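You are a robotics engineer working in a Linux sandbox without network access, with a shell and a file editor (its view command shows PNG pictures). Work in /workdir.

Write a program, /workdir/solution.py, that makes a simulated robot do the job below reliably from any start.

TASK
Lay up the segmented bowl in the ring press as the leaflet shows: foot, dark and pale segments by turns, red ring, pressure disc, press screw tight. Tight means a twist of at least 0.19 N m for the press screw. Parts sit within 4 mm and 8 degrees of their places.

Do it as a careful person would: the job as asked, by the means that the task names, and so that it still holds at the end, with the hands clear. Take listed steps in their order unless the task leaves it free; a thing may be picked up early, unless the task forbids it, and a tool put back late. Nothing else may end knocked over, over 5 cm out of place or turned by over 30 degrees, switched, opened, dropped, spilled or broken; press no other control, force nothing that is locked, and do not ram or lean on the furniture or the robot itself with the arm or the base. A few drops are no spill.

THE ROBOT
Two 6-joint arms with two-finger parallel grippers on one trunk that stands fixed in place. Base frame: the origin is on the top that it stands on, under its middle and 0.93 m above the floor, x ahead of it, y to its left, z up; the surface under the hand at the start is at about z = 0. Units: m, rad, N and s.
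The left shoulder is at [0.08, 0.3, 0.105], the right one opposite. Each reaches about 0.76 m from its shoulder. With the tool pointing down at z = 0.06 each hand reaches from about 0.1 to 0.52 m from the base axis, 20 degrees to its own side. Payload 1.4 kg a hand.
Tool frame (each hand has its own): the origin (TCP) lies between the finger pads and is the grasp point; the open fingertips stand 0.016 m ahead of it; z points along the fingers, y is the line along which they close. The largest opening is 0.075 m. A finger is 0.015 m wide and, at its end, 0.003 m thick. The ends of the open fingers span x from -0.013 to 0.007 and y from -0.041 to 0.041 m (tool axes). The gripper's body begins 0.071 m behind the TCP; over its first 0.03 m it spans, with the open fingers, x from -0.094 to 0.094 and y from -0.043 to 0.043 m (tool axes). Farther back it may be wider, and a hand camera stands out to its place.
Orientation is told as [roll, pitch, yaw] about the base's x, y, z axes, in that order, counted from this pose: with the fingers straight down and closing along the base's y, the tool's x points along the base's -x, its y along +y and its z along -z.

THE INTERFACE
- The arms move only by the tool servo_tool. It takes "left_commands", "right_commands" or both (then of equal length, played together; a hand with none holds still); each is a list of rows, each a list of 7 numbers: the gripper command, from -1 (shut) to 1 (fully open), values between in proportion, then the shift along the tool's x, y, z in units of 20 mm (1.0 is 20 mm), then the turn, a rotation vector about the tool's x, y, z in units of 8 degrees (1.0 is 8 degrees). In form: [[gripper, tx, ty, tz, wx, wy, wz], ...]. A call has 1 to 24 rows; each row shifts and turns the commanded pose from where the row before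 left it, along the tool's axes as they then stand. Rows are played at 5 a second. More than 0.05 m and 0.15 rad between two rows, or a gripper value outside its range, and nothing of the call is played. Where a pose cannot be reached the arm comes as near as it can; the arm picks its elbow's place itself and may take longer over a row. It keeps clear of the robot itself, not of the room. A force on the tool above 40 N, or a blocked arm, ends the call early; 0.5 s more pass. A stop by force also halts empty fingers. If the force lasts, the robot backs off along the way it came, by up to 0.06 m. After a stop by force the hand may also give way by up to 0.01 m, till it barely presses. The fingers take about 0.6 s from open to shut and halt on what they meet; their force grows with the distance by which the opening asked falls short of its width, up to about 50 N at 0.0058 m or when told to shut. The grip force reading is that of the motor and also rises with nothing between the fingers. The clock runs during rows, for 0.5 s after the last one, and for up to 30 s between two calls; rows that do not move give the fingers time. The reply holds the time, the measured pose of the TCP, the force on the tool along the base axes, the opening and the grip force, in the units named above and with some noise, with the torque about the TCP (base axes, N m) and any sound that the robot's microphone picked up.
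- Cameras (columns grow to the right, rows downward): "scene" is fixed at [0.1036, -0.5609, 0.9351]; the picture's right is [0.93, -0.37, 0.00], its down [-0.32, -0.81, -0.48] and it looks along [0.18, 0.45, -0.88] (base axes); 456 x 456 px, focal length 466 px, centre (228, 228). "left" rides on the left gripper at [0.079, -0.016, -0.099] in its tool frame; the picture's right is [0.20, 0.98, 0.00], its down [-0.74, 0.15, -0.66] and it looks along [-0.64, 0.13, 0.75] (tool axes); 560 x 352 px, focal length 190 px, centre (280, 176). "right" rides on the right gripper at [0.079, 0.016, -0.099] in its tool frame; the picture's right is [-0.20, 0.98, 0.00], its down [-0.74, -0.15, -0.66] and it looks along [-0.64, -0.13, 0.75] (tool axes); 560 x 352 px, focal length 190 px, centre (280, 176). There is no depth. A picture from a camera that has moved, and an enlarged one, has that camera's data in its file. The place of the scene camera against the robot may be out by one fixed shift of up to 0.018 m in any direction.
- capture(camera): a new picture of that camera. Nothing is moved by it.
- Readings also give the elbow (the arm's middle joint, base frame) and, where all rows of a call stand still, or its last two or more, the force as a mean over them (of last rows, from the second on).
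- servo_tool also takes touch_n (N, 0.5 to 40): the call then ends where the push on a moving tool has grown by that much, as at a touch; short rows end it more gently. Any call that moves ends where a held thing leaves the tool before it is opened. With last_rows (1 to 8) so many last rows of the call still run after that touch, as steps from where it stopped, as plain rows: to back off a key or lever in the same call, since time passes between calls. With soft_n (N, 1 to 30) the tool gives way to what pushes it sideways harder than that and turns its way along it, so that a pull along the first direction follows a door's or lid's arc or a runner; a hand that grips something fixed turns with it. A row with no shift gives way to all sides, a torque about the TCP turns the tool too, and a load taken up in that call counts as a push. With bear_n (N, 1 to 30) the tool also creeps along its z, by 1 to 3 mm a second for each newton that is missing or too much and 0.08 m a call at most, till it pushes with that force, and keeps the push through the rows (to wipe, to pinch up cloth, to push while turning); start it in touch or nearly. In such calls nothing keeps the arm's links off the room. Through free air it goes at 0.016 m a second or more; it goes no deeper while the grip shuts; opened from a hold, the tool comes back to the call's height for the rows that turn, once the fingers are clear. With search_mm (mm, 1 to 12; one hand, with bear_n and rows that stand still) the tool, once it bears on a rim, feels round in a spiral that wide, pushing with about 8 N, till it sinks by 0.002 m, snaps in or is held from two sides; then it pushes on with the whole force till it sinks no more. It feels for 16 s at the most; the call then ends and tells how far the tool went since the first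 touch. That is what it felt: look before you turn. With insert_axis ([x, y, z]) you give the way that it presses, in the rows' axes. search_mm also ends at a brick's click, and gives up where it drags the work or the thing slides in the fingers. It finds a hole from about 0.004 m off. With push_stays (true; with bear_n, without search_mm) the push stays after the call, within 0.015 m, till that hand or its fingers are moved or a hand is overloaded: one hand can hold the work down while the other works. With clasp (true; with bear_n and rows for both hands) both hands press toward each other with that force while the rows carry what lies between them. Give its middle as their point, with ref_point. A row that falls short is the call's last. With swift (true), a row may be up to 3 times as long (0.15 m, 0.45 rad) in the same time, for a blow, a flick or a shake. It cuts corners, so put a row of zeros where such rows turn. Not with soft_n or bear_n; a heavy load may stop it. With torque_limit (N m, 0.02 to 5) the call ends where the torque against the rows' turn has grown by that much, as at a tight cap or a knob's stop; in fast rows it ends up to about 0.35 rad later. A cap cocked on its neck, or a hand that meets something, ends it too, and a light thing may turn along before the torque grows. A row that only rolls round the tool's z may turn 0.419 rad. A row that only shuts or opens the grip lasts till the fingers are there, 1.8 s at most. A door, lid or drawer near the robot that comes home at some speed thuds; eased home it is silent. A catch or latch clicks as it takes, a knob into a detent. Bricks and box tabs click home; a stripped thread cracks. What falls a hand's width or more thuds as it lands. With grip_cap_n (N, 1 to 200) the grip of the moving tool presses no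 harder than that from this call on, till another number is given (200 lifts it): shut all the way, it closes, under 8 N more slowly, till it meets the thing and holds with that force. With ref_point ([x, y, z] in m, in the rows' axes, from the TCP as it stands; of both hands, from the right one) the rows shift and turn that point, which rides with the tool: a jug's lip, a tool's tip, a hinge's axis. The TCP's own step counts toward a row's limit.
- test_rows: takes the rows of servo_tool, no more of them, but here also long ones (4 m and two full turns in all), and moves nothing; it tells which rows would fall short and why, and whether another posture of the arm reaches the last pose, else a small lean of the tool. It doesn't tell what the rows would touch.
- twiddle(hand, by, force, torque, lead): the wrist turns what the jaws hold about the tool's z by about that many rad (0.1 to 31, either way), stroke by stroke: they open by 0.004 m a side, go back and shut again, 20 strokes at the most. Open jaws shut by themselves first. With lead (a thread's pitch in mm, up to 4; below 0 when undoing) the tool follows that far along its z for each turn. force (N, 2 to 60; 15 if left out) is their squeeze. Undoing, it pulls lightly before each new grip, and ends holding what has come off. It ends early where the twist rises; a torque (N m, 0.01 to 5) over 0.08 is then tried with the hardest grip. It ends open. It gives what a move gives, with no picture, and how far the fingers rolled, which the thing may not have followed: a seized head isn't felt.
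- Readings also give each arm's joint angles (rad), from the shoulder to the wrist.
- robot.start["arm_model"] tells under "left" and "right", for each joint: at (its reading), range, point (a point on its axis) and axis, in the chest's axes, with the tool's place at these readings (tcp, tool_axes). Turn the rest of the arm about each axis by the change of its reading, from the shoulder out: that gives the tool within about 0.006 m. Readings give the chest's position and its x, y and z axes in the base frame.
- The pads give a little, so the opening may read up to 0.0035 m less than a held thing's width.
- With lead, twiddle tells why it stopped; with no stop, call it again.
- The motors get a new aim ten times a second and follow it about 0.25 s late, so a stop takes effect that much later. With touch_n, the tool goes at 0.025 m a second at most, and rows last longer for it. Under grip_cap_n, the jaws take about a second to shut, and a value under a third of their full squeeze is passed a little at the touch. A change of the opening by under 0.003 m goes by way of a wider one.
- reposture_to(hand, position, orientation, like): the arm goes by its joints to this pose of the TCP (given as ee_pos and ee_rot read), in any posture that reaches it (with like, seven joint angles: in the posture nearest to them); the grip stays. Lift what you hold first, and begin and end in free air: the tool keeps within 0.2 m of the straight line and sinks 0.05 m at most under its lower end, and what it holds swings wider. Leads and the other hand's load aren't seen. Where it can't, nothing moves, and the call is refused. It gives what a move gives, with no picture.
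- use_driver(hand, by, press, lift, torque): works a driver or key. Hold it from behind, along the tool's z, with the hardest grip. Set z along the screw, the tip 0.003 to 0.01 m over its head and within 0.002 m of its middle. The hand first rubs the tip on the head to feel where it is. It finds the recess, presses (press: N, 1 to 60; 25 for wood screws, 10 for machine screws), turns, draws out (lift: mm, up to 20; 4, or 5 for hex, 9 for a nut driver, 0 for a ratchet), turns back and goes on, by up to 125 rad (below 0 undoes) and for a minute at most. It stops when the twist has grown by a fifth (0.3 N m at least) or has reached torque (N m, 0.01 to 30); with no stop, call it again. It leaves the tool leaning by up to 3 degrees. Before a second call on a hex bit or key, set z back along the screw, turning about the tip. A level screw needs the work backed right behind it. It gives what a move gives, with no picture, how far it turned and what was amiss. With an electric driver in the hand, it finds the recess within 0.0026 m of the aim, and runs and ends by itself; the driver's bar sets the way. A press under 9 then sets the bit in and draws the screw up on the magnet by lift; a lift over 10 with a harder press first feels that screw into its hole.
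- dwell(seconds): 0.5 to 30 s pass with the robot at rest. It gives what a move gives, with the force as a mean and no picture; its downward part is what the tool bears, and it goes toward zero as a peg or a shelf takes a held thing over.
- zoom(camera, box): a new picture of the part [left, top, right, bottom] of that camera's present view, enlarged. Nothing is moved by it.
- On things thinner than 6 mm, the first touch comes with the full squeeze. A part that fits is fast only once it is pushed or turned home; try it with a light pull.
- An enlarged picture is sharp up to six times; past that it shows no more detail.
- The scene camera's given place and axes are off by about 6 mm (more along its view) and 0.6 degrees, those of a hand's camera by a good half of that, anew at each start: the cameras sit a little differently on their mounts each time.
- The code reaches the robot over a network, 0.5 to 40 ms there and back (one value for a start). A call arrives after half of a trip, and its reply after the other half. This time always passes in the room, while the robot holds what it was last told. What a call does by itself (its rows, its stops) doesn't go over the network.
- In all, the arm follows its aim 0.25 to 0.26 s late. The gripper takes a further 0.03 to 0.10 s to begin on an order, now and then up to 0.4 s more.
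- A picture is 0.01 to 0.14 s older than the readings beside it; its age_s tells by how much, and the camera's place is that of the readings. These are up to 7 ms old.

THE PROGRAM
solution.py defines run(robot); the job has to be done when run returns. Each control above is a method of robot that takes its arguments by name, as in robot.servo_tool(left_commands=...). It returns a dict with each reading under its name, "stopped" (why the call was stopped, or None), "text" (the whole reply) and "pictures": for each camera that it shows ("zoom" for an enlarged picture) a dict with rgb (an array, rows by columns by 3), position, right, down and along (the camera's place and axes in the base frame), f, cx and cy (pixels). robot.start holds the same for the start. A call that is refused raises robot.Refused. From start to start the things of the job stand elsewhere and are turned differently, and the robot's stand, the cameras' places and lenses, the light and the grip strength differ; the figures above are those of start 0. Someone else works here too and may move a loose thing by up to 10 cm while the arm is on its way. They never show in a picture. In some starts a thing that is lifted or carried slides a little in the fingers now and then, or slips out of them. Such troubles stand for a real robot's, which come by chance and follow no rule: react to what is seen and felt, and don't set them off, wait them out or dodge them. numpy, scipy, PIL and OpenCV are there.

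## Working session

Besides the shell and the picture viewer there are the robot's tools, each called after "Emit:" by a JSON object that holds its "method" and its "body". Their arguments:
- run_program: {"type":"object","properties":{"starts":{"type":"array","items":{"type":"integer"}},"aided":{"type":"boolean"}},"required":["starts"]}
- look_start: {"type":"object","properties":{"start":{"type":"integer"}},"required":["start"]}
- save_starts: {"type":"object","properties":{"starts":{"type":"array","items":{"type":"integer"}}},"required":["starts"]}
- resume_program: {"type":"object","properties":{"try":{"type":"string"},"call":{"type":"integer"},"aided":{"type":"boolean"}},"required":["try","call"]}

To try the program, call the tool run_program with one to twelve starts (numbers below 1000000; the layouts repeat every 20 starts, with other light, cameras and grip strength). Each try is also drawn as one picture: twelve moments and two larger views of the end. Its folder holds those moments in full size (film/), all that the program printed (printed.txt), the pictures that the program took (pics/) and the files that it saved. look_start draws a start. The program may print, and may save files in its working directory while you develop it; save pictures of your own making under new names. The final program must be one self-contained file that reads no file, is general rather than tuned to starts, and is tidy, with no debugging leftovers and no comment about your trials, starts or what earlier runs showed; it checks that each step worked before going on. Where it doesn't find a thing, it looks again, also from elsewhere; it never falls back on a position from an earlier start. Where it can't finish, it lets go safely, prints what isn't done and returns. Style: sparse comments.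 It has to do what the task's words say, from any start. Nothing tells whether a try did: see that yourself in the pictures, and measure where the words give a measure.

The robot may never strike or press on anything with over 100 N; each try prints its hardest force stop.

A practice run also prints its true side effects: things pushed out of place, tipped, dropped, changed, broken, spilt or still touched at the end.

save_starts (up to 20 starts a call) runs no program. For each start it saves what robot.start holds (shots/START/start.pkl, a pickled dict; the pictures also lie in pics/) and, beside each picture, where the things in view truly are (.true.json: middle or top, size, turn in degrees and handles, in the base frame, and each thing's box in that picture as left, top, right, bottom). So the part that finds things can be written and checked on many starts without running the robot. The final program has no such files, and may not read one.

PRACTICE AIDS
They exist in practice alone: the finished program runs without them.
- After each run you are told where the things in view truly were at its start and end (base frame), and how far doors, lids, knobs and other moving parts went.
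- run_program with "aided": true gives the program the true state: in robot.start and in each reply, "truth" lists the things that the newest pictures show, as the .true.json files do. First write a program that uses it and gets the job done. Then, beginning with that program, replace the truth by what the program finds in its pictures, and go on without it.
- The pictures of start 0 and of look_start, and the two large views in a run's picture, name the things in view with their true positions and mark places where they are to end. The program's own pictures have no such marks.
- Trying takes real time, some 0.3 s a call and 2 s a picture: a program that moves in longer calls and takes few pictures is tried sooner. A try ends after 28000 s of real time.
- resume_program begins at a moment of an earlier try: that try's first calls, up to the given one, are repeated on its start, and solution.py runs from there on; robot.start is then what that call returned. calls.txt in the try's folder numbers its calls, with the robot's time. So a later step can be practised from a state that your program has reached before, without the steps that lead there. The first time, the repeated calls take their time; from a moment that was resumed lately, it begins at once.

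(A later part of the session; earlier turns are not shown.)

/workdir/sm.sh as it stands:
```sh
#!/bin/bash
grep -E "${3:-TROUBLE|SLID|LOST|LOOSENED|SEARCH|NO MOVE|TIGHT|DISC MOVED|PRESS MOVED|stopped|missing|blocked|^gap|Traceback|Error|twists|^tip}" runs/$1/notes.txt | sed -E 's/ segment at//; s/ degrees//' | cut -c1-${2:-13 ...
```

Emit:
{"method": "run_program", "body": {"starts": [221,213,241,242,244,246,248,251,252,254,259,264]}}

```text
start 221: the program ran to its end; ended at 894 s after 1032 calls; force stops 0; side effects: none; picture: runs/039_start221/film.png
truly, at the start (base frame, m): eight-sided bowl foot middle [0.41, 0.147, 0.018], turned -90.0 degrees; walnut bowl segment middle [0.177, 0.208, 0.013], turned 89.0 degrees; maple bowl segment middle [0.265, 0.23, 0.025], turned -90.0 degrees; walnut bowl segment middle [0.252, 0.342, 0.025], turned -89.0 degrees; maple bowl segment middle [0.335, 0.145, 0.025], turned -90.0 degrees; walnut bowl segment middle [0.328, 0.241, 0.025], turned 5.0 degrees; maple bowl segment middle [0.334, 0.295, 0.025], turned -172.0 degrees; walnut bowl segment middle [0.405, 0.236, 0.025], turned -90.0 degrees; maple bowl segment middle [0.426, 0.387, 0.013], turned -8.0 degrees; red bowl segment middle [0.215, -0.091, 0.025], turned 40.0 degrees; red bowl segment middle [0.269, -0.227, 0.025], turned 175.0 degrees; red bowl segment middle [0.176, -0.288, 0.017], turned -159.0 degrees; red bowl segment middle [0.23, -0.365, 0.025], turned -46.0 degrees; red bowl segment middle [0.358, -0.152, 0.025], turned 0.0 degrees; red bowl segment middle [0.358, -0.217, 0.025], turned 0.0 degrees; red bowl segment middle [0.358, -0.282, 0.025], turned 0.0 degrees
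truly, at the end (base frame, m): red bowl segment middle [0.413, -0.032, 0.079], turned -113.0 degrees; red bowl segment middle [0.337, -0.064, 0.079], turned 157.0 degrees; red bowl segment middle [0.307, 0.011, 0.079], turned 67.0 degrees; red bowl segment middle [0.306, -0.033, 0.079], turned 112.0 degrees; pressure disc middle [0.36, -0.011, 0.102], turned -67.0 degrees; press screw middle [0.36, -0.01, 0.093], turned 169.0 degrees; ring press middle [0.36, -0.01, 0.043], turned -90.0 degrees; long cardboard box middle [0.39, -0.73, 0.1], turned -178.0 degrees; spare bar lamp middle [0.177, 0.717, 0.011], turned -172.0 degrees; bowl parts board middle [0.39, -0.01, 0.031], turned -90.0 degrees
maple segment at 315 degrees: the hand met something
maple segment at 45 degrees: the part is not where it was
maple segment at 135 degrees: the part is not where it was
red segment at 292.5 degrees: the part lies otherwise than thought
red segment at 157.5 degrees: the hand met something
The bowl is laid up and the press screw is tight.

start 213: the program ran to its end; ended at 837 s after 824 calls; force stops 0; side effects: none; picture: runs/039_start213/film.png
truly, at the start (base frame, m): eight-sided bowl foot middle [0.475, 0.059, 0.018], turned -61.0 degrees; maple bowl segment middle [0.257, 0.119, 0.025], turned -6.0 degrees; walnut bowl segment middle [0.22, 0.208, 0.025], turned -141.0 degrees; maple bowl segment middle [0.376, 0.062, 0.025], turned 76.0 degrees; walnut bowl segment middle [0.346, 0.16, 0.025], turned 138.0 degrees; maple bowl segment middle [0.301, 0.304, 0.013], turned -25.0 degrees; walnut bowl segment middle [0.405, 0.136, 0.025], turned -90.0 degrees; maple bowl segment middle [0.448, 0.288, 0.013], turned -25.0 degrees; red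 bowl segment middle [0.214, -0.216, 0.025], turned 99.0 degrees; red bowl segment middle [0.235, -0.297, 0.025], turned -130.0 degrees; red bowl segment middle [0.194, -0.392, 0.019], turned -116.0 degrees; red bowl segment middle [0.196, -0.49, 0.02], turned 3.0 degrees; red bowl segment middle [0.358, -0.252, 0.025], turned 0.0 degrees; red bowl segment middle [0.358, -0.317, 0.025], turned 0.0 degrees; red bowl segment middle [0.358, -0.382, 0.025], turned 0.0 degrees; red bowl segment middle [0.321, -0.531, 0.013], turned -170.0 degrees
truly, at the end (base frame, m): walnut bowl segment middle [0.359, -0.156, 0.054], turned -180.0 degrees; maple bowl segment middle [0.328, -0.143, 0.054], turned 135.0 degrees; maple bowl segment middle [0.392, -0.078, 0.054], turned -45.0 degrees; red bowl segment middle [0.382, -0.165, 0.079], turned -157.0 degrees; red bowl segment middle [0.414, -0.132, 0.079], turned -112.0 degrees; red bowl segment middle [0.307, -0.09, 0.079], turned 67.0 degrees; red bowl segment middle [0.381, -0.056, 0.079], turned -23.0 degrees; red bowl segment middle [0.306, -0.134, 0.079], turned 113.0 degrees; red bowl segment middle [0.413, -0.086, 0.079], turned -68.0 degrees; red bowl segment middle [0.338, -0.164, 0.079], turned 158.0 degrees; pressure disc middle [0.359, -0.111, 0.102], turned -37.0 degrees; press screw middle [0.36, -0.11, 0.093], turned -38.0 degrees; ring press middle [0.36, -0.11, 0.043], turned -90.0 degrees; bowl parts board middle [0.39, -0.11, 0.031], turned -90.0 degrees
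red segment at 157.5 degrees: the part lies otherwise than thought
The bowl is laid up and the press screw is tight.

start 241: the program ran to its end; ended at 844 s after 990 calls; force stops 0; side effects: none; picture: runs/039_start241/film.png
truly, at the start (base frame, m): eight-sided bowl foot middle [0.41, 0.147, 0.018], turned -90.0 degrees; walnut bowl segment middle [0.177, 0.208, 0.013], turned 89.0 degrees; maple bowl segment middle [0.265, 0.23, 0.025], turned -90.0 degrees; walnut bowl segment middle [0.252, 0.342, 0.025], turned -89.0 degrees; maple bowl segment middle [0.335, 0.145, 0.025], turned -90.0 degrees; walnut bowl segment middle [0.328, 0.241, 0.025], turned 5.0 degrees; maple bowl segment middle [0.334, 0.295, 0.025], turned -172.0 degrees; walnut bowl segment middle [0.405, 0.236, 0.025], turned -90.0 degrees; maple bowl segment middle [0.426, 0.387, 0.013], turned -8.0 degrees; red bowl segment middle [0.215, -0.091, 0.025], turned 40.0 degrees; red bowl segment middle [0.176, -0.288, 0.017], turned -159.0 degrees; red bowl segment middle [0.23, -0.365, 0.025], turned -46.0 degrees; red bowl segment middle [0.358, -0.152, 0.025], turned 0.0 degrees; red bowl segment middle [0.358, -0.217, 0.025], turned 0.0 degrees; red bowl segment middle [0.358, -0.282, 0.025], turned 0.0 degrees; red bowl segment middle [0.38, -0.35, 0.025], turned -22.0 degrees
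truly, at the end (base frame, m): red bowl segment middle [0.306, -0.032, 0.079], turned 113.0 degrees; red bowl segment middle [0.336, -0.064, 0.079], turned 158.0 degrees; red bowl segment middle [0.306, 0.012, 0.079], turned 68.0 degrees; red bowl segment middle [0.414, 0.012, 0.079], turned -67.0 degrees; red bowl segment middle [0.382, -0.063, 0.079], turned -157.0 degrees; red bowl segment middle [0.414, -0.032, 0.079], turned -112.0 degrees; pressure disc middle [0.359, -0.011, 0.102], turned -67.0 degrees; press screw middle [0.36, -0.01, 0.093], turned 158.0 degrees; long cardboard box middle [0.39, -0.73, 0.1], turned -178.0 degrees; ring press middle [0.36, -0.01, 0.043], turned -90.0 degrees; spare bar lamp middle [0.177, 0.717, 0.011], turned -172.0 degrees; bowl parts board middle [0.39, -0.01, 0.031], turned -90.0 degrees
red segment at 157.5 degrees: the hand met something
The bowl is laid up and the press screw is tight.

start 242: the program ran to its end; ended at 802 s after 784 calls; force stops 0; side effects: none; picture: runs/039_start242/film.png
truly, at the start (base frame, m): eight-sided bowl foot middle [0.44, 0.267, 0.018], turned 72.0 degrees; walnut bowl segment middle [0.216, 0.237, 0.025], turned 75.0 degrees; maple bowl segment middle [0.188, 0.329, 0.013], turned 138.0 degrees; maple bowl segment middle [0.355, 0.27, 0.025], turned 104.0 degrees; walnut bowl segment middle [0.347, 0.344, 0.025], turned 116.0 degrees; maple bowl segment middle [0.335, 0.415, 0.025], turned -90.0 degrees; walnut bowl segment middle [0.428, 0.355, 0.025], turned 165.0 degrees; maple bowl segment middle [0.401, 0.45, 0.025], turned -69.0 degrees; red bowl segment middle [0.195, -0.043, 0.019], turned -107.0 degrees; red bowl segment middle [0.292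, -0.071, 0.025], turned -76.0 degrees; red bowl segment middle [0.265, -0.182, 0.025], turned 0.0 degrees; red bowl segment middle [0.178, -0.206, 0.017], turned -36.0 degrees; red bowl segment middle [0.358, -0.052, 0.025], turned 0.0 degrees; red bowl segment middle [0.358, -0.117, 0.025], turned 0.0 degrees; red bowl segment middle [0.358, -0.182, 0.025], turned 0.0 degrees; red bowl segment middle [0.31, -0.308, 0.013], turned -115.0 degrees
truly, at the end (base frame, m): red bowl segment middle [0.382, 0.036, 0.079], turned -157.0 degrees; red bowl segment middle [0.336, 0.036, 0.079], turned 158.0 degrees; red bowl segment middle [0.338, 0.143, 0.079], turned 22.0 degrees; red bowl segment middle [0.415, 0.07, 0.079], turned -113.0 degrees; red bowl segment middle [0.382, 0.144, 0.079], turned -23.0 degrees; red bowl segment middle [0.306, 0.068, 0.079], turned 113.0 degrees; red bowl segment middle [0.306, 0.112, 0.079], turned 67.0 degrees; pressure disc middle [0.36, 0.089, 0.102], turned -55.0 degrees; press screw middle [0.36, 0.09, 0.093], turned -61.0 degrees; long cardboard box middle [0.39, -0.63, 0.1], turned -178.0 degrees; ring press middle [0.36, 0.09, 0.043], turned -90.0 degrees; bowl parts board middle [0.39, 0.09, 0.031], turned -90.0 degrees
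red segment at 247.5 degrees: the part lies otherwise than thought
The bowl is laid up and the press screw is tight.

start 244: the program ran to its end; ended at 988 s after 1127 calls; force stops 0; side effects: none; picture: runs/039_start244/film.png
truly, at the start (base frame, m): eight-sided bowl foot middle [0.436, 0.15, 0.018], turned 94.0 degrees; walnut bowl segment middle [0.191, 0.165, 0.018], turned -42.0 degrees; maple bowl segment middle [0.179, 0.249, 0.017], turned -77.0 degrees; walnut bowl segment middle [0.216, 0.392, 0.017], turned -2.0 degrees; maple bowl segment middle [0.352, 0.159, 0.025], turned 2.0 degrees; walnut bowl segment middle [0.337, 0.238, 0.025], turned 86.0 degrees; maple bowl segment middle [0.34, 0.379, 0.021], turned -68.0 degrees; walnut bowl segment middle [0.405, 0.236, 0.025], turned -90.0 degrees; maple bowl segment middle [0.443, 0.365, 0.025], turned -102.0 degrees; red bowl segment middle [0.265, -0.217, 0.025], turned 0.0 degrees; red bowl segment middle [0.183, -0.353, 0.016], turned -5.0 degrees; red bowl segment middle [0.251, -0.412, 0.013], turned 155.0 degrees; red bowl segment middle [0.338, -0.154, 0.025], turned 155.0 degrees; red bowl segment middle [0.358, -0.217, 0.025], turned 0.0 degrees; red bowl segment middle [0.344, -0.283, 0.025], turned 169.0 degrees; red bowl segment middle [0.385, -0.425, 0.013], turned -44.0 degrees
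truly, at the end (base frame, m): maple bowl segment middle [0.393, 0.022, 0.054], turned -45.0 degrees; red bowl segment middle [0.338, -0.065, 0.079], turned 158.0 degrees; red bowl segment middle [0.307, -0.034, 0.079], turned 113.0 degrees; red bowl segment middle [0.307, 0.01, 0.079], turned -112.0 degrees; red bowl segment middle [0.382, 0.043, 0.079], turned -22.0 degrees; red bowl segment middle [0.414, -0.033, 0.079], turned -113.0 degrees; red bowl segment middle [0.414, 0.013, 0.079], turned -68.0 degrees; red bowl segment middle [0.382, -0.065, 0.079], turned -157.0 degrees; pressure disc middle [0.36, -0.011, 0.102], turned -67.0 degrees; press screw middle [0.36, -0.01, 0.093], turned -14.0 degrees; long cardboard box middle [0.39, -0.73, 0.1], turned -178.0 degrees; ring press middle [0.36, -0.01, 0.043], turned -90.0 degrees; spare bar lamp middle [0.177, 0.717, 0.011], turned -172.0 degrees; bowl parts board middle [0.39, -0.01, 0.031], turned -90.0 degrees
walnut segment at 0 degrees: the hand met something
walnut segment at 0 degrees: the part lies otherwise than thought
red segment at 337.5 degrees: the part lies otherwise than thought
red segment at 67.5 degrees: the part has slipped out
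red segment at 67.5 degrees: the part lies otherwise than thought
red segment at 67.5 degrees: no room for the fingers
red segment at 112.5 degrees: the part has slipped out
red segment at 157.5 degrees: the part has slipped out
The bowl is laid up and the press screw is tight.

start 246: the program ran to its end; ended at 780 s after 754 calls; force stops 0; side effects: none; picture: runs/039_start246/film.png
truly, at the start (base frame, m): eight-sided bowl foot middle [0.41, -0.053, 0.018], turned -90.0 degrees; walnut bowl segment middle [0.177, -0.095, 0.013], turned -120.0 degrees; maple bowl segment middle [0.201, 0.01, 0.022], turned 24.0 degrees; walnut bowl segment middle [0.188, 0.142, 0.013], turned 12.0 degrees; maple bowl segment middle [0.335, -0.055, 0.025], turned -90.0 degrees; walnut bowl segment middle [0.33, 0.012, 0.025], turned 44.0 degrees; maple bowl segment middle [0.335, 0.115, 0.025], turned -90.0 degrees; walnut bowl segment middle [0.405, 0.036, 0.025], turned -90.0 degrees; maple bowl segment middle [0.418, 0.148, 0.025], turned -163.0 degrees; red bowl segment middle [0.174, -0.386, 0.013], turned 121.0 degrees; red bowl segment middle [0.265, -0.417, 0.025], turned 0.0 degrees; red bowl segment middle [0.193, -0.491, 0.013], turned 88.0 degrees; red bowl segment middle [0.185, -0.594, 0.013], turned -100.0 degrees; red bowl segment middle [0.358, -0.352, 0.025], turned 0.0 degrees; red bowl segment middle [0.354, -0.409, 0.025], turned -28.0 degrees; red bowl segment middle [0.358, -0.482, 0.025], turned 0.0 degrees
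truly, at the end (base frame, m): walnut bowl segment middle [0.314, -0.21, 0.054], turned 90.0 degrees; maple bowl segment middle [0.328, -0.243, 0.054], turned 135.0 degrees; maple bowl segment middle [0.328, -0.178, 0.054], turned 45.0 degrees; red bowl segment middle [0.383, -0.264, 0.079], turned -158.0 degrees; red bowl segment middle [0.415, -0.231, 0.079], turned -113.0 degrees; red bowl segment middle [0.306, -0.233, 0.079], turned 113.0 degrees; red bowl segment middle [0.414, -0.187, 0.079], turned -68.0 degrees; red bowl segment middle [0.337, -0.157, 0.079], turned 23.0 degrees; red bowl segment middle [0.382, -0.157, 0.079], turned -23.0 degrees; red bowl segment middle [0.307, -0.189, 0.079], turned 68.0 degrees; red bowl segment middle [0.337, -0.264, 0.079], turned 158.0 degrees; pressure disc middle [0.359, -0.211, 0.102], turned -67.0 degrees; press screw middle [0.36, -0.21, 0.093], turned 171.0 degrees; ring press middle [0.36, -0.21, 0.043], turned -90.0 degrees; bowl parts board middle [0.39, -0.21, 0.031], turned -90.0 degrees
pressure disc: the part is not where it was
The bowl is laid up and the press screw is tight.

start 248: the program ran to its end; ended at 802 s after 857 calls; force stops 0; side effects: none; picture: runs/039_start248/film.png
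truly, at the start (base frame, m): eight-sided bowl foot middle [0.423, 0.151, 0.018], turned 139.0 degrees; walnut bowl segment middle [0.215, 0.145, 0.025], turned -90.0 degrees; maple bowl segment middle [0.19, 0.25, 0.025], turned -69.0 degrees; walnut bowl segment middle [0.187, 0.35, 0.025], turned 1.0 degrees; maple bowl segment middle [0.323, 0.132, 0.025], turned 152.0 degrees; walnut bowl segment middle [0.257, 0.243, 0.025], turned -14.0 degrees; maple bowl segment middle [0.279, 0.395, 0.013], turned 177.0 degrees; walnut bowl segment middle [0.355, 0.236, 0.025], turned -90.0 degrees; maple bowl segment middle [0.402, 0.395, 0.017], turned 14.0 degrees; red bowl segment middle [0.215, -0.152, 0.025], turned 0.0 degrees; red bowl segment middle [0.215, -0.282, 0.025], turned 0.0 degrees; red bowl segment middle [0.227, -0.418, 0.013], turned 13.0 degrees; red bowl segment middle [0.308, -0.152, 0.025], turned 0.0 degrees; red bowl segment middle [0.308, -0.217, 0.025], turned 0.0 degrees; red bowl segment middle [0.289, -0.285, 0.025], turned 96.0 degrees; red bowl segment middle [0.323, -0.421, 0.013], turned 94.0 degrees
truly, at the end (base frame, m): maple bowl segment middle [0.342, 0.022, 0.054], turned -46.0 degrees; red bowl segment middle [0.33, 0.045, 0.079], turned -22.0 degrees; red bowl segment middle [0.363, -0.032, 0.079], turned -113.0 degrees; red bowl segment middle [0.363, 0.015, 0.079], turned -67.0 degrees; red bowl segment middle [0.287, -0.064, 0.079], turned 158.0 degrees; pressure disc middle [0.309, -0.011, 0.102], turned -66.0 degrees; press screw middle [0.31, -0.01, 0.093], turned -18.0 degrees; ring press middle [0.31, -0.01, 0.043], turned -90.0 degrees; long cardboard box middle [0.34, -0.73, 0.1], turned -178.0 degrees; bowl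 parts board middle [0.34, -0.01, 0.031], turned -90.0 degrees; spare bar lamp middle [0.127, 0.717, 0.011], turned -172.0 degrees
The bowl is laid up and the press screw is tight.

start 251: the program ran to its end; ended at 834 s after 903 calls; force stops 0; side effects: none; picture: runs/039_start251/film.png
truly, at the start (base frame, m): eight-sided bowl foot middle [0.389, 0.128, 0.018], turned -100.0 degrees; walnut bowl segment middle [0.195, 0.175, 0.02], turned 41.0 degrees; maple bowl segment middle [0.265, 0.23, 0.025], turned -90.0 degrees; walnut bowl segment middle [0.244, 0.35, 0.025], turned 127.0 degrees; maple bowl segment middle [0.286, 0.149, 0.025], turned 82.0 degrees; walnut bowl segment middle [0.335, 0.23, 0.025], turned -90.0 degrees; maple bowl segment middle [0.347, 0.412, 0.013], turned -60.0 degrees; walnut bowl segment middle [0.421, 0.219, 0.025], turned 56.0 degrees; maple bowl segment middle [0.437, 0.361, 0.025], turned -25.0 degrees; red bowl segment middle [0.218, -0.056, 0.025], turned -24.0 degrees; red bowl segment middle [0.173, -0.184, 0.013], turned -39.0 degrees; red bowl segment middle [0.251, -0.253, 0.025], turned 125.0 degrees; red bowl segment middle [0.265, -0.347, 0.025], turned 0.0 degrees; red bowl segment middle [0.333, -0.153, 0.025], turned 37.0 degrees; red bowl segment middle [0.358, -0.217, 0.025], turned 0.0 degrees; red bowl segment middle [0.345, -0.276, 0.025], turned 157.0 degrees
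truly, at the end (base frame, m): red bowl segment middle [0.413, 0.013, 0.079], turned -67.0 degrees; red bowl segment middle [0.306, 0.011, 0.079], turned 68.0 degrees; red bowl segment middle [0.382, -0.064, 0.079], turned -157.0 degrees; red bowl segment middle [0.336, 0.043, 0.079], turned 23.0 degrees; red bowl segment middle [0.415, -0.031, 0.079], turned -113.0 degrees; pressure disc middle [0.359, -0.01, 0.102], turned -66.0 degrees; press screw middle [0.36, -0.01, 0.093], turned -26.0 degrees; ring press middle [0.36, -0.01, 0.043], turned -90.0 degrees; long cardboard box middle [0.39, -0.73, 0.1], turned -178.0 degrees; spare bar lamp middle [0.177, 0.717, 0.011], turned -172.0 degrees; bowl parts board middle [0.39, -0.01, 0.031], turned -90.0 degrees
walnut segment at 180 degrees: the part is not where it was
red segment at 247.5 degrees: the part lies otherwise than thought
red segment at 157.5 degrees: the part is not where it was
red segment at 157.5 degrees: the grip is not as wide as the part
red segment at 157.5 degrees: the part is not where it was
red segment at 157.5 degrees: the part lies otherwise than thought
The bowl is laid up and the press screw is tight.

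start 252: the program ran to its end; ended at 558 s after 477 calls; force stops 0; side effects: none; picture: runs/039_start252/film.png
truly, at the start (base frame, m): eight-sided bowl foot middle [0.421, 0.083, 0.018], turned -87.0 degrees; walnut bowl segment middle [0.201, 0.105, 0.022], turned 29.0 degrees; maple bowl segment middle [0.265, 0.18, 0.025], turned -90.0 degrees; walnut bowl segment middle [0.304, 0.263, 0.025], turned -177.0 degrees; maple bowl segment middle [0.333, 0.081, 0.025], turned -53.0 degrees; walnut bowl segment middle [0.335, 0.18, 0.025], turned -90.0 degrees; maple bowl segment middle [0.326, 0.343, 0.013], turned 57.0 degrees; walnut bowl segment middle [0.385, 0.163, 0.025], turned 85.0 degrees; maple bowl segment middle [0.441, 0.341, 0.013], turned -39.0 degrees; red bowl segment middle [0.204, -0.131, 0.023], turned 17.0 degrees; red bowl segment middle [0.245, -0.216, 0.025], turned -156.0 degrees; red bowl segment middle [0.265, -0.332, 0.025], turned 0.0 degrees; red bowl segment middle [0.174, -0.346, 0.016], turned 73.0 degrees; red bowl segment middle [0.358, -0.202, 0.025], turned 0.0 degrees; red bowl segment middle [0.332, -0.264, 0.025], turned 30.0 degrees; red bowl segment middle [0.358, -0.332, 0.025], turned 0.0 degrees
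truly, at the end (base frame, m): eight-sided bowl foot middle [0.36, -0.061, 0.048], turned -46.0 degrees; walnut bowl segment middle [0.314, -0.06, 0.055], turned 90.0 degrees; maple bowl segment middle [0.392, -0.093, 0.055], turned -135.0 degrees; walnut bowl segment middle [0.36, -0.106, 0.055], turned 180.0 degrees; maple bowl segment middle [0.328, -0.092, 0.055], turned 135.0 degrees; walnut bowl segment middle [0.406, -0.061, 0.055], turned -90.0 degrees; maple bowl segment middle [0.393, -0.028, 0.055], turned -46.0 degrees; walnut bowl segment middle [0.361, -0.015, 0.055], turned -1.0 degrees; maple bowl segment middle [0.586, 0.411, 0.013], turned -157.0 degrees; red bowl segment middle [0.204, -0.131, 0.023], turned 17.0 degrees; red bowl segment middle [0.245, -0.216, 0.025], turned -156.0 degrees; red bowl segment middle [0.265, -0.332, 0.025], turned 0.0 degrees; red bowl segment middle [0.174, -0.346, 0.016], turned 73.0 degrees; red bowl segment middle [0.358, -0.202, 0.025], turned 0.0 degrees; red bowl segment middle [0.332, -0.264, 0.025], turned 30.0 degrees; red bowl segment middle [0.358, -0.332, 0.025], turned 0.0 degrees
maple segment at 225 degrees: the part lies otherwise than thought
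maple segment at 45 degrees: the part has slipped out
maple segment at 45 degrees: the part lies otherwise than thought
walnut segment at 90 degrees: the part is not where it was
maple segment at 135 degrees: the part lies otherwise than thought
maple segment at 135 degrees: the part is not where it was
maple segment at 135 degrees: the part is not where it was
maple segment at 135 degrees: the part lies otherwise than thought
maple segment at 135 degrees: the part is not where it was
maple segment at 135 degrees: the part lies otherwise than thought
maple segment at 135 degrees: the part is not where it was
maple segment at 135 degrees: the part is not where it was
maple segment at 135 degrees: the part is not where it was
maple segment at 135 degrees: the part is not where it was
maple segment at 135 degrees: the part is not where it was
maple segment at 135 degrees: the part is not where it was
maple segment at 135 degrees: the part is not where it was
maple segment at 135 degrees: the part lies otherwise than thought
maple segment at 135 degrees: the part is not where it was
maple segment at 135 degrees: the part is not where it was
maple segment at 135 degrees: the part is not where it was
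maple segment at 135 degrees: the part is not where it was
maple segment at 135 degrees: the part is not where it was
maple segment at 135 degrees: the part is not where it was
Not done: maple segment at 135 degrees, red segment at 202.5 degrees, red segment at 247.5 degrees, red segment at 292.5 degrees, red segment at 337.5 degrees, red segment at 22.5 degrees, red segment at 67.5 degrees, red segment at 112.5 degrees, red segment at 157.5 degrees, pressure disc, press screw, tightening

start 254: the program ran to its end; ended at 933 s after 1016 calls; force stops 0; side effects: none; picture: runs/039_start254/film.png
truly, at the start (base frame, m): eight-sided bowl foot middle [0.41, 0.047, 0.018], turned -90.0 degrees; walnut bowl segment middle [0.238, 0.067, 0.025], turned -21.0 degrees; maple bowl segment middle [0.22, 0.128, 0.025], turned -176.0 degrees; walnut bowl segment middle [0.223, 0.228, 0.025], turned 60.0 degrees; maple bowl segment middle [0.335, 0.045, 0.025], turned -90.0 degrees; walnut bowl segment middle [0.335, 0.13, 0.025], turned -90.0 degrees; maple bowl segment middle [0.321, 0.303, 0.013], turned -34.0 degrees; walnut bowl segment middle [0.402, 0.155, 0.025], turned -153.0 degrees; maple bowl segment middle [0.424, 0.238, 0.025], turned 38.0 degrees; red bowl segment middle [0.199, -0.243, 0.021], turned -155.0 degrees; red bowl segment middle [0.231, -0.318, 0.025], turned -98.0 degrees; red bowl segment middle [0.178, -0.394, 0.013], turned -1.0 degrees; red bowl segment middle [0.207, -0.508, 0.013], turned 93.0 degrees; red bowl segment middle [0.358, -0.252, 0.025], turned 0.0 degrees; red bowl segment middle [0.358, -0.317, 0.025], turned 0.0 degrees; red bowl segment middle [0.347, -0.392, 0.025], turned -16.0 degrees
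truly, at the end (base frame, m): maple bowl segment middle [0.328, -0.143, 0.054], turned 136.0 degrees; walnut bowl segment middle [0.36, -0.156, 0.054], turned 180.0 degrees; red bowl segment middle [0.305, -0.089, 0.079], turned 68.0 degrees; red bowl segment middle [0.38, -0.163, 0.079], turned -157.0 degrees; red bowl segment middle [0.337, -0.164, 0.079], turned 158.0 degrees; red bowl segment middle [0.415, -0.13, 0.079], turned -113.0 degrees; red bowl segment middle [0.306, -0.133, 0.079], turned 113.0 degrees; pressure disc middle [0.36, -0.11, 0.102], turned -60.0 degrees; press screw middle [0.36, -0.11, 0.093], turned 155.0 degrees; ring press middle [0.36, -0.11, 0.043], turned -90.0 degrees; spare bar lamp middle [0.177, 0.617, 0.011], turned -172.0 degrees; bowl parts board middle [0.39, -0.11, 0.031], turned -90.0 degrees
red segment at 202.5 degrees: the part is not where it was
The bowl is laid up and the press screw is tight.

start 259: the program ran to its end; ended at 868 s after 858 calls; force stops 0; side effects: none; picture: runs/039_start259/film.png
truly, at the start (base frame, m): eight-sided bowl foot middle [0.42, 0.261, 0.018], turned -75.0 degrees; walnut bowl segment middle [0.265, 0.245, 0.025], turned -90.0 degrees; maple bowl segment middle [0.229, 0.319, 0.025], turned -120.0 degrees; walnut bowl segment middle [0.222, 0.439, 0.025], turned -118.0 degrees; maple bowl segment middle [0.335, 0.245, 0.025], turned -90.0 degrees; walnut bowl segment middle [0.301, 0.316, 0.025], turned -143.0 degrees; maple bowl segment middle [0.375, 0.492, 0.017], turned 138.0 degrees; walnut bowl segment middle [0.405, 0.336, 0.025], turned -90.0 degrees; maple bowl segment middle [0.405, 0.42, 0.025], turned -90.0 degrees; red bowl segment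 middle [0.197, -0.039, 0.021], turned 143.0 degrees; red bowl segment middle [0.236, -0.125, 0.025], turned 16.0 degrees; red bowl segment middle [0.265, -0.182, 0.025], turned 0.0 degrees; red bowl segment middle [0.182, -0.21, 0.013], turned 50.0 degrees; red bowl segment middle [0.358, -0.052, 0.025], turned 0.0 degrees; red bowl segment middle [0.358, -0.117, 0.025], turned 0.0 degrees; red bowl segment middle [0.358, -0.182, 0.025], turned 0.0 degrees
truly, at the end (base frame, m): walnut bowl segment middle [0.36, 0.135, 0.054], turned 0.0 degrees; maple bowl segment middle [0.328, 0.121, 0.054], turned 44.0 degrees; red bowl segment middle [0.337, 0.036, 0.079], turned 158.0 degrees; red bowl segment middle [0.337, 0.142, 0.079], turned 23.0 degrees; red bowl segment middle [0.306, 0.111, 0.079], turned 68.0 degrees; red bowl segment middle [0.381, 0.144, 0.079], turned -23.0 degrees; red bowl segment middle [0.381, 0.035, 0.079], turned -157.0 degrees; pressure disc middle [0.36, 0.089, 0.102], turned -53.0 degrees; press screw middle [0.36, 0.09, 0.093], turned -59.0 degrees; long cardboard box middle [0.39, -0.63, 0.1], turned -178.0 degrees; ring press middle [0.36, 0.09, 0.043], turned -90.0 degrees; bowl parts board middle [0.39, 0.09, 0.031], turned -90.0 degrees; end chest top drawer middle [0.164, -0.53, -0.145], slid to 0.0 (shut 0.0, open 0.42)
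truly, parts that move: end chest top drawer slides from 0 (shut) to 420 (open) mm: 0 at the start, 0 to 0 on the way, 0 at the end
foot: the part is not where it was
The bowl is laid up and the press screw is tight.

start 264: the program ran to its end; ended at 906 s after 1028 calls; force stops 0; side effects: none; picture: runs/039_start264/film.png
truly, at the start (base frame, m): eight-sided bowl foot middle [0.436, 0.15, 0.018], turned 94.0 degrees; walnut bowl segment middle [0.191, 0.165, 0.018], turned -42.0 degrees; maple bowl segment middle [0.179, 0.249, 0.017], turned -77.0 degrees; walnut bowl segment middle [0.216, 0.392, 0.017], turned -2.0 degrees; maple bowl segment middle [0.352, 0.159, 0.025], turned 2.0 degrees; walnut bowl segment middle [0.337, 0.238, 0.025], turned 86.0 degrees; maple bowl segment middle [0.34, 0.379, 0.021], turned -68.0 degrees; walnut bowl segment middle [0.405, 0.236, 0.025], turned -90.0 degrees; maple bowl segment middle [0.443, 0.365, 0.025], turned -102.0 degrees; red bowl segment middle [0.254, -0.162, 0.025], turned -167.0 degrees; red bowl segment middle [0.265, -0.217, 0.025], turned 0.0 degrees; red bowl segment middle [0.338, -0.154, 0.025], turned 155.0 degrees; red bowl segment middle [0.358, -0.217, 0.025], turned 0.0 degrees; red bowl segment middle [0.344, -0.283, 0.025], turned 169.0 degrees; red bowl segment middle [0.385, -0.425, 0.013], turned -44.0 degrees; pressure disc middle [0.493, -0.22, 0.029], turned -90.0 degrees
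truly, at the end (base frame, m): red bowl segment middle [0.336, -0.064, 0.079], turned 158.0 degrees; red bowl segment middle [0.305, -0.032, 0.079], turned 113.0 degrees; red bowl segment middle [0.306, 0.012, 0.079], turned 68.0 degrees; red bowl segment middle [0.382, -0.064, 0.079], turned -158.0 degrees; red bowl segment middle [0.413, 0.014, 0.079], turned -68.0 degrees; red bowl segment middle [0.381, 0.044, 0.079], turned -23.0 degrees; red bowl segment middle [0.415, -0.03, 0.079], turned -113.0 degrees; red bowl segment middle [0.337, 0.043, 0.079], turned 23.0 degrees; pressure disc middle [0.359, -0.01, 0.102], turned -66.0 degrees; press screw middle [0.36, -0.01, 0.093], turned -76.0 degrees; ring press middle [0.36, -0.01, 0.043], turned -90.0 degrees; long cardboard box middle [0.39, -0.73, 0.1], turned -178.0 degrees; bowl parts board middle [0.39, -0.01, 0.031], turned -90.0 degrees
walnut segment at 0 degrees: the part lies otherwise than thought
The bowl is laid up and the press screw is tight.
```

```bash
cd /workdir; ls; wc -l src/*.py; ./sm.sh 039_start252 200 | head -150
```

```text
__pycache__
build.py
cmdv.py
devarm.py
dv.py
e1.py
e2.py
e3.py
e4.py
e5.py
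ed.py
final_v9.py
lag.py
lg.py
lg.sh
mont.py
pics
rp.py
runs
rv.py
shots
sm.sh
solution.py
src
src_v1
src_v10
src_v2
src_v3
src_v4
src_v5
src_v6
src_v7
src_v8
src_v9
start0
t1.py
t10.py
t11.py
t12.py
t13.py
t14.py
t15.py
t16.py
t17.py
t18.py
t19.py
t2.py
t20.py
t21.py
t22.py
t23.py
t24.py
t25.py
t26.py
t27.py
t28.py
t29.py
t3.py
t30.py
t31.py
t32.py
t33.py
t34.py
t35.py
t36.py
t37.py
t38.py
t39.py
t4.py
t40.py
t41.py
t42.py
t43.py
t44.py
t45.py
t46.py
t47.py
t48.py
t49.py
t5.py
t50.py
t51.py
t52.py
t53.py
t54.py
t55.py
t56.py
t57.py
t58.py
t59.py
t6.py
t60.py
t61.py
t62.py
t63.py
t64.py
t65.py
t66.py
t67.py
t7.py
t70.py
t71.py
t72.py
t73.py
t74.py
t75.py
t76.py
t77.py
t78.py
t79.py
t8.py
t80.py
t81.py
t82.py
t83.py
t84.py
t85.py
t9.py
v
   146 src/a_geom.py
   365 src/b_vision.py
   237 src/c_things.py
   281 src/d_arm.py
   334 src/e_scene.py
   217 src/f_plan.py
   743 src/g_job.py
    87 src/y_dev.py
    11 src/z_main.py
  2421 total
TIGHT route 0.3 -0.00495 (0.03 0.03)
press [357.9 -60.2 42.0 0.0 0.0 -0.0] missing () 20
TROUBLE 115 the part lies otherwise than thought
SLID 127 0.742 [-0.8 0.0 1.9 -0.0 -0.9 0.2]
stopped left stopped in row 9 (left hand): the held thing left the tool; the comman ()
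TROUBLE 260 the part has slipped out
LOST maple [439.5 339.9 42.8 0.7 1.2 -38.7]
TROUBLE 271 the part lies otherwise than thought
SLID 282 0.649 [1.2 -0.2 1.7 -0.2 -0.3 0.1]
TROUBLE 299 the part is not where it was
TROUBLE 350 the part lies otherwise than thought
TROUBLE 358 the part is not where it was
TROUBLE 366 the part is not where it was
TROUBLE 368 the part lies otherwise than thought
TROUBLE 377 the part is not where it was
TROUBLE 380 the part lies otherwise than thought
TROUBLE 388 the part is not where it was
TROUBLE 397 the part is not where it was
TROUBLE 407 the part is not where it was
TROUBLE 417 the part is not where it was
TROUBLE 425 the part is not where it was
TROUBLE 433 the part is not where it was
TROUBLE 441 the part is not where it was
TROUBLE 444 the part lies otherwise than thought
TROUBLE 448 the part is not where it was
TROUBLE 456 the part is not where it was
TROUBLE 464 the part is not where it was
TROUBLE 468 the part is not where it was
TROUBLE 472 the part is not where it was
TROUBLE 476 the part is not where it was
```

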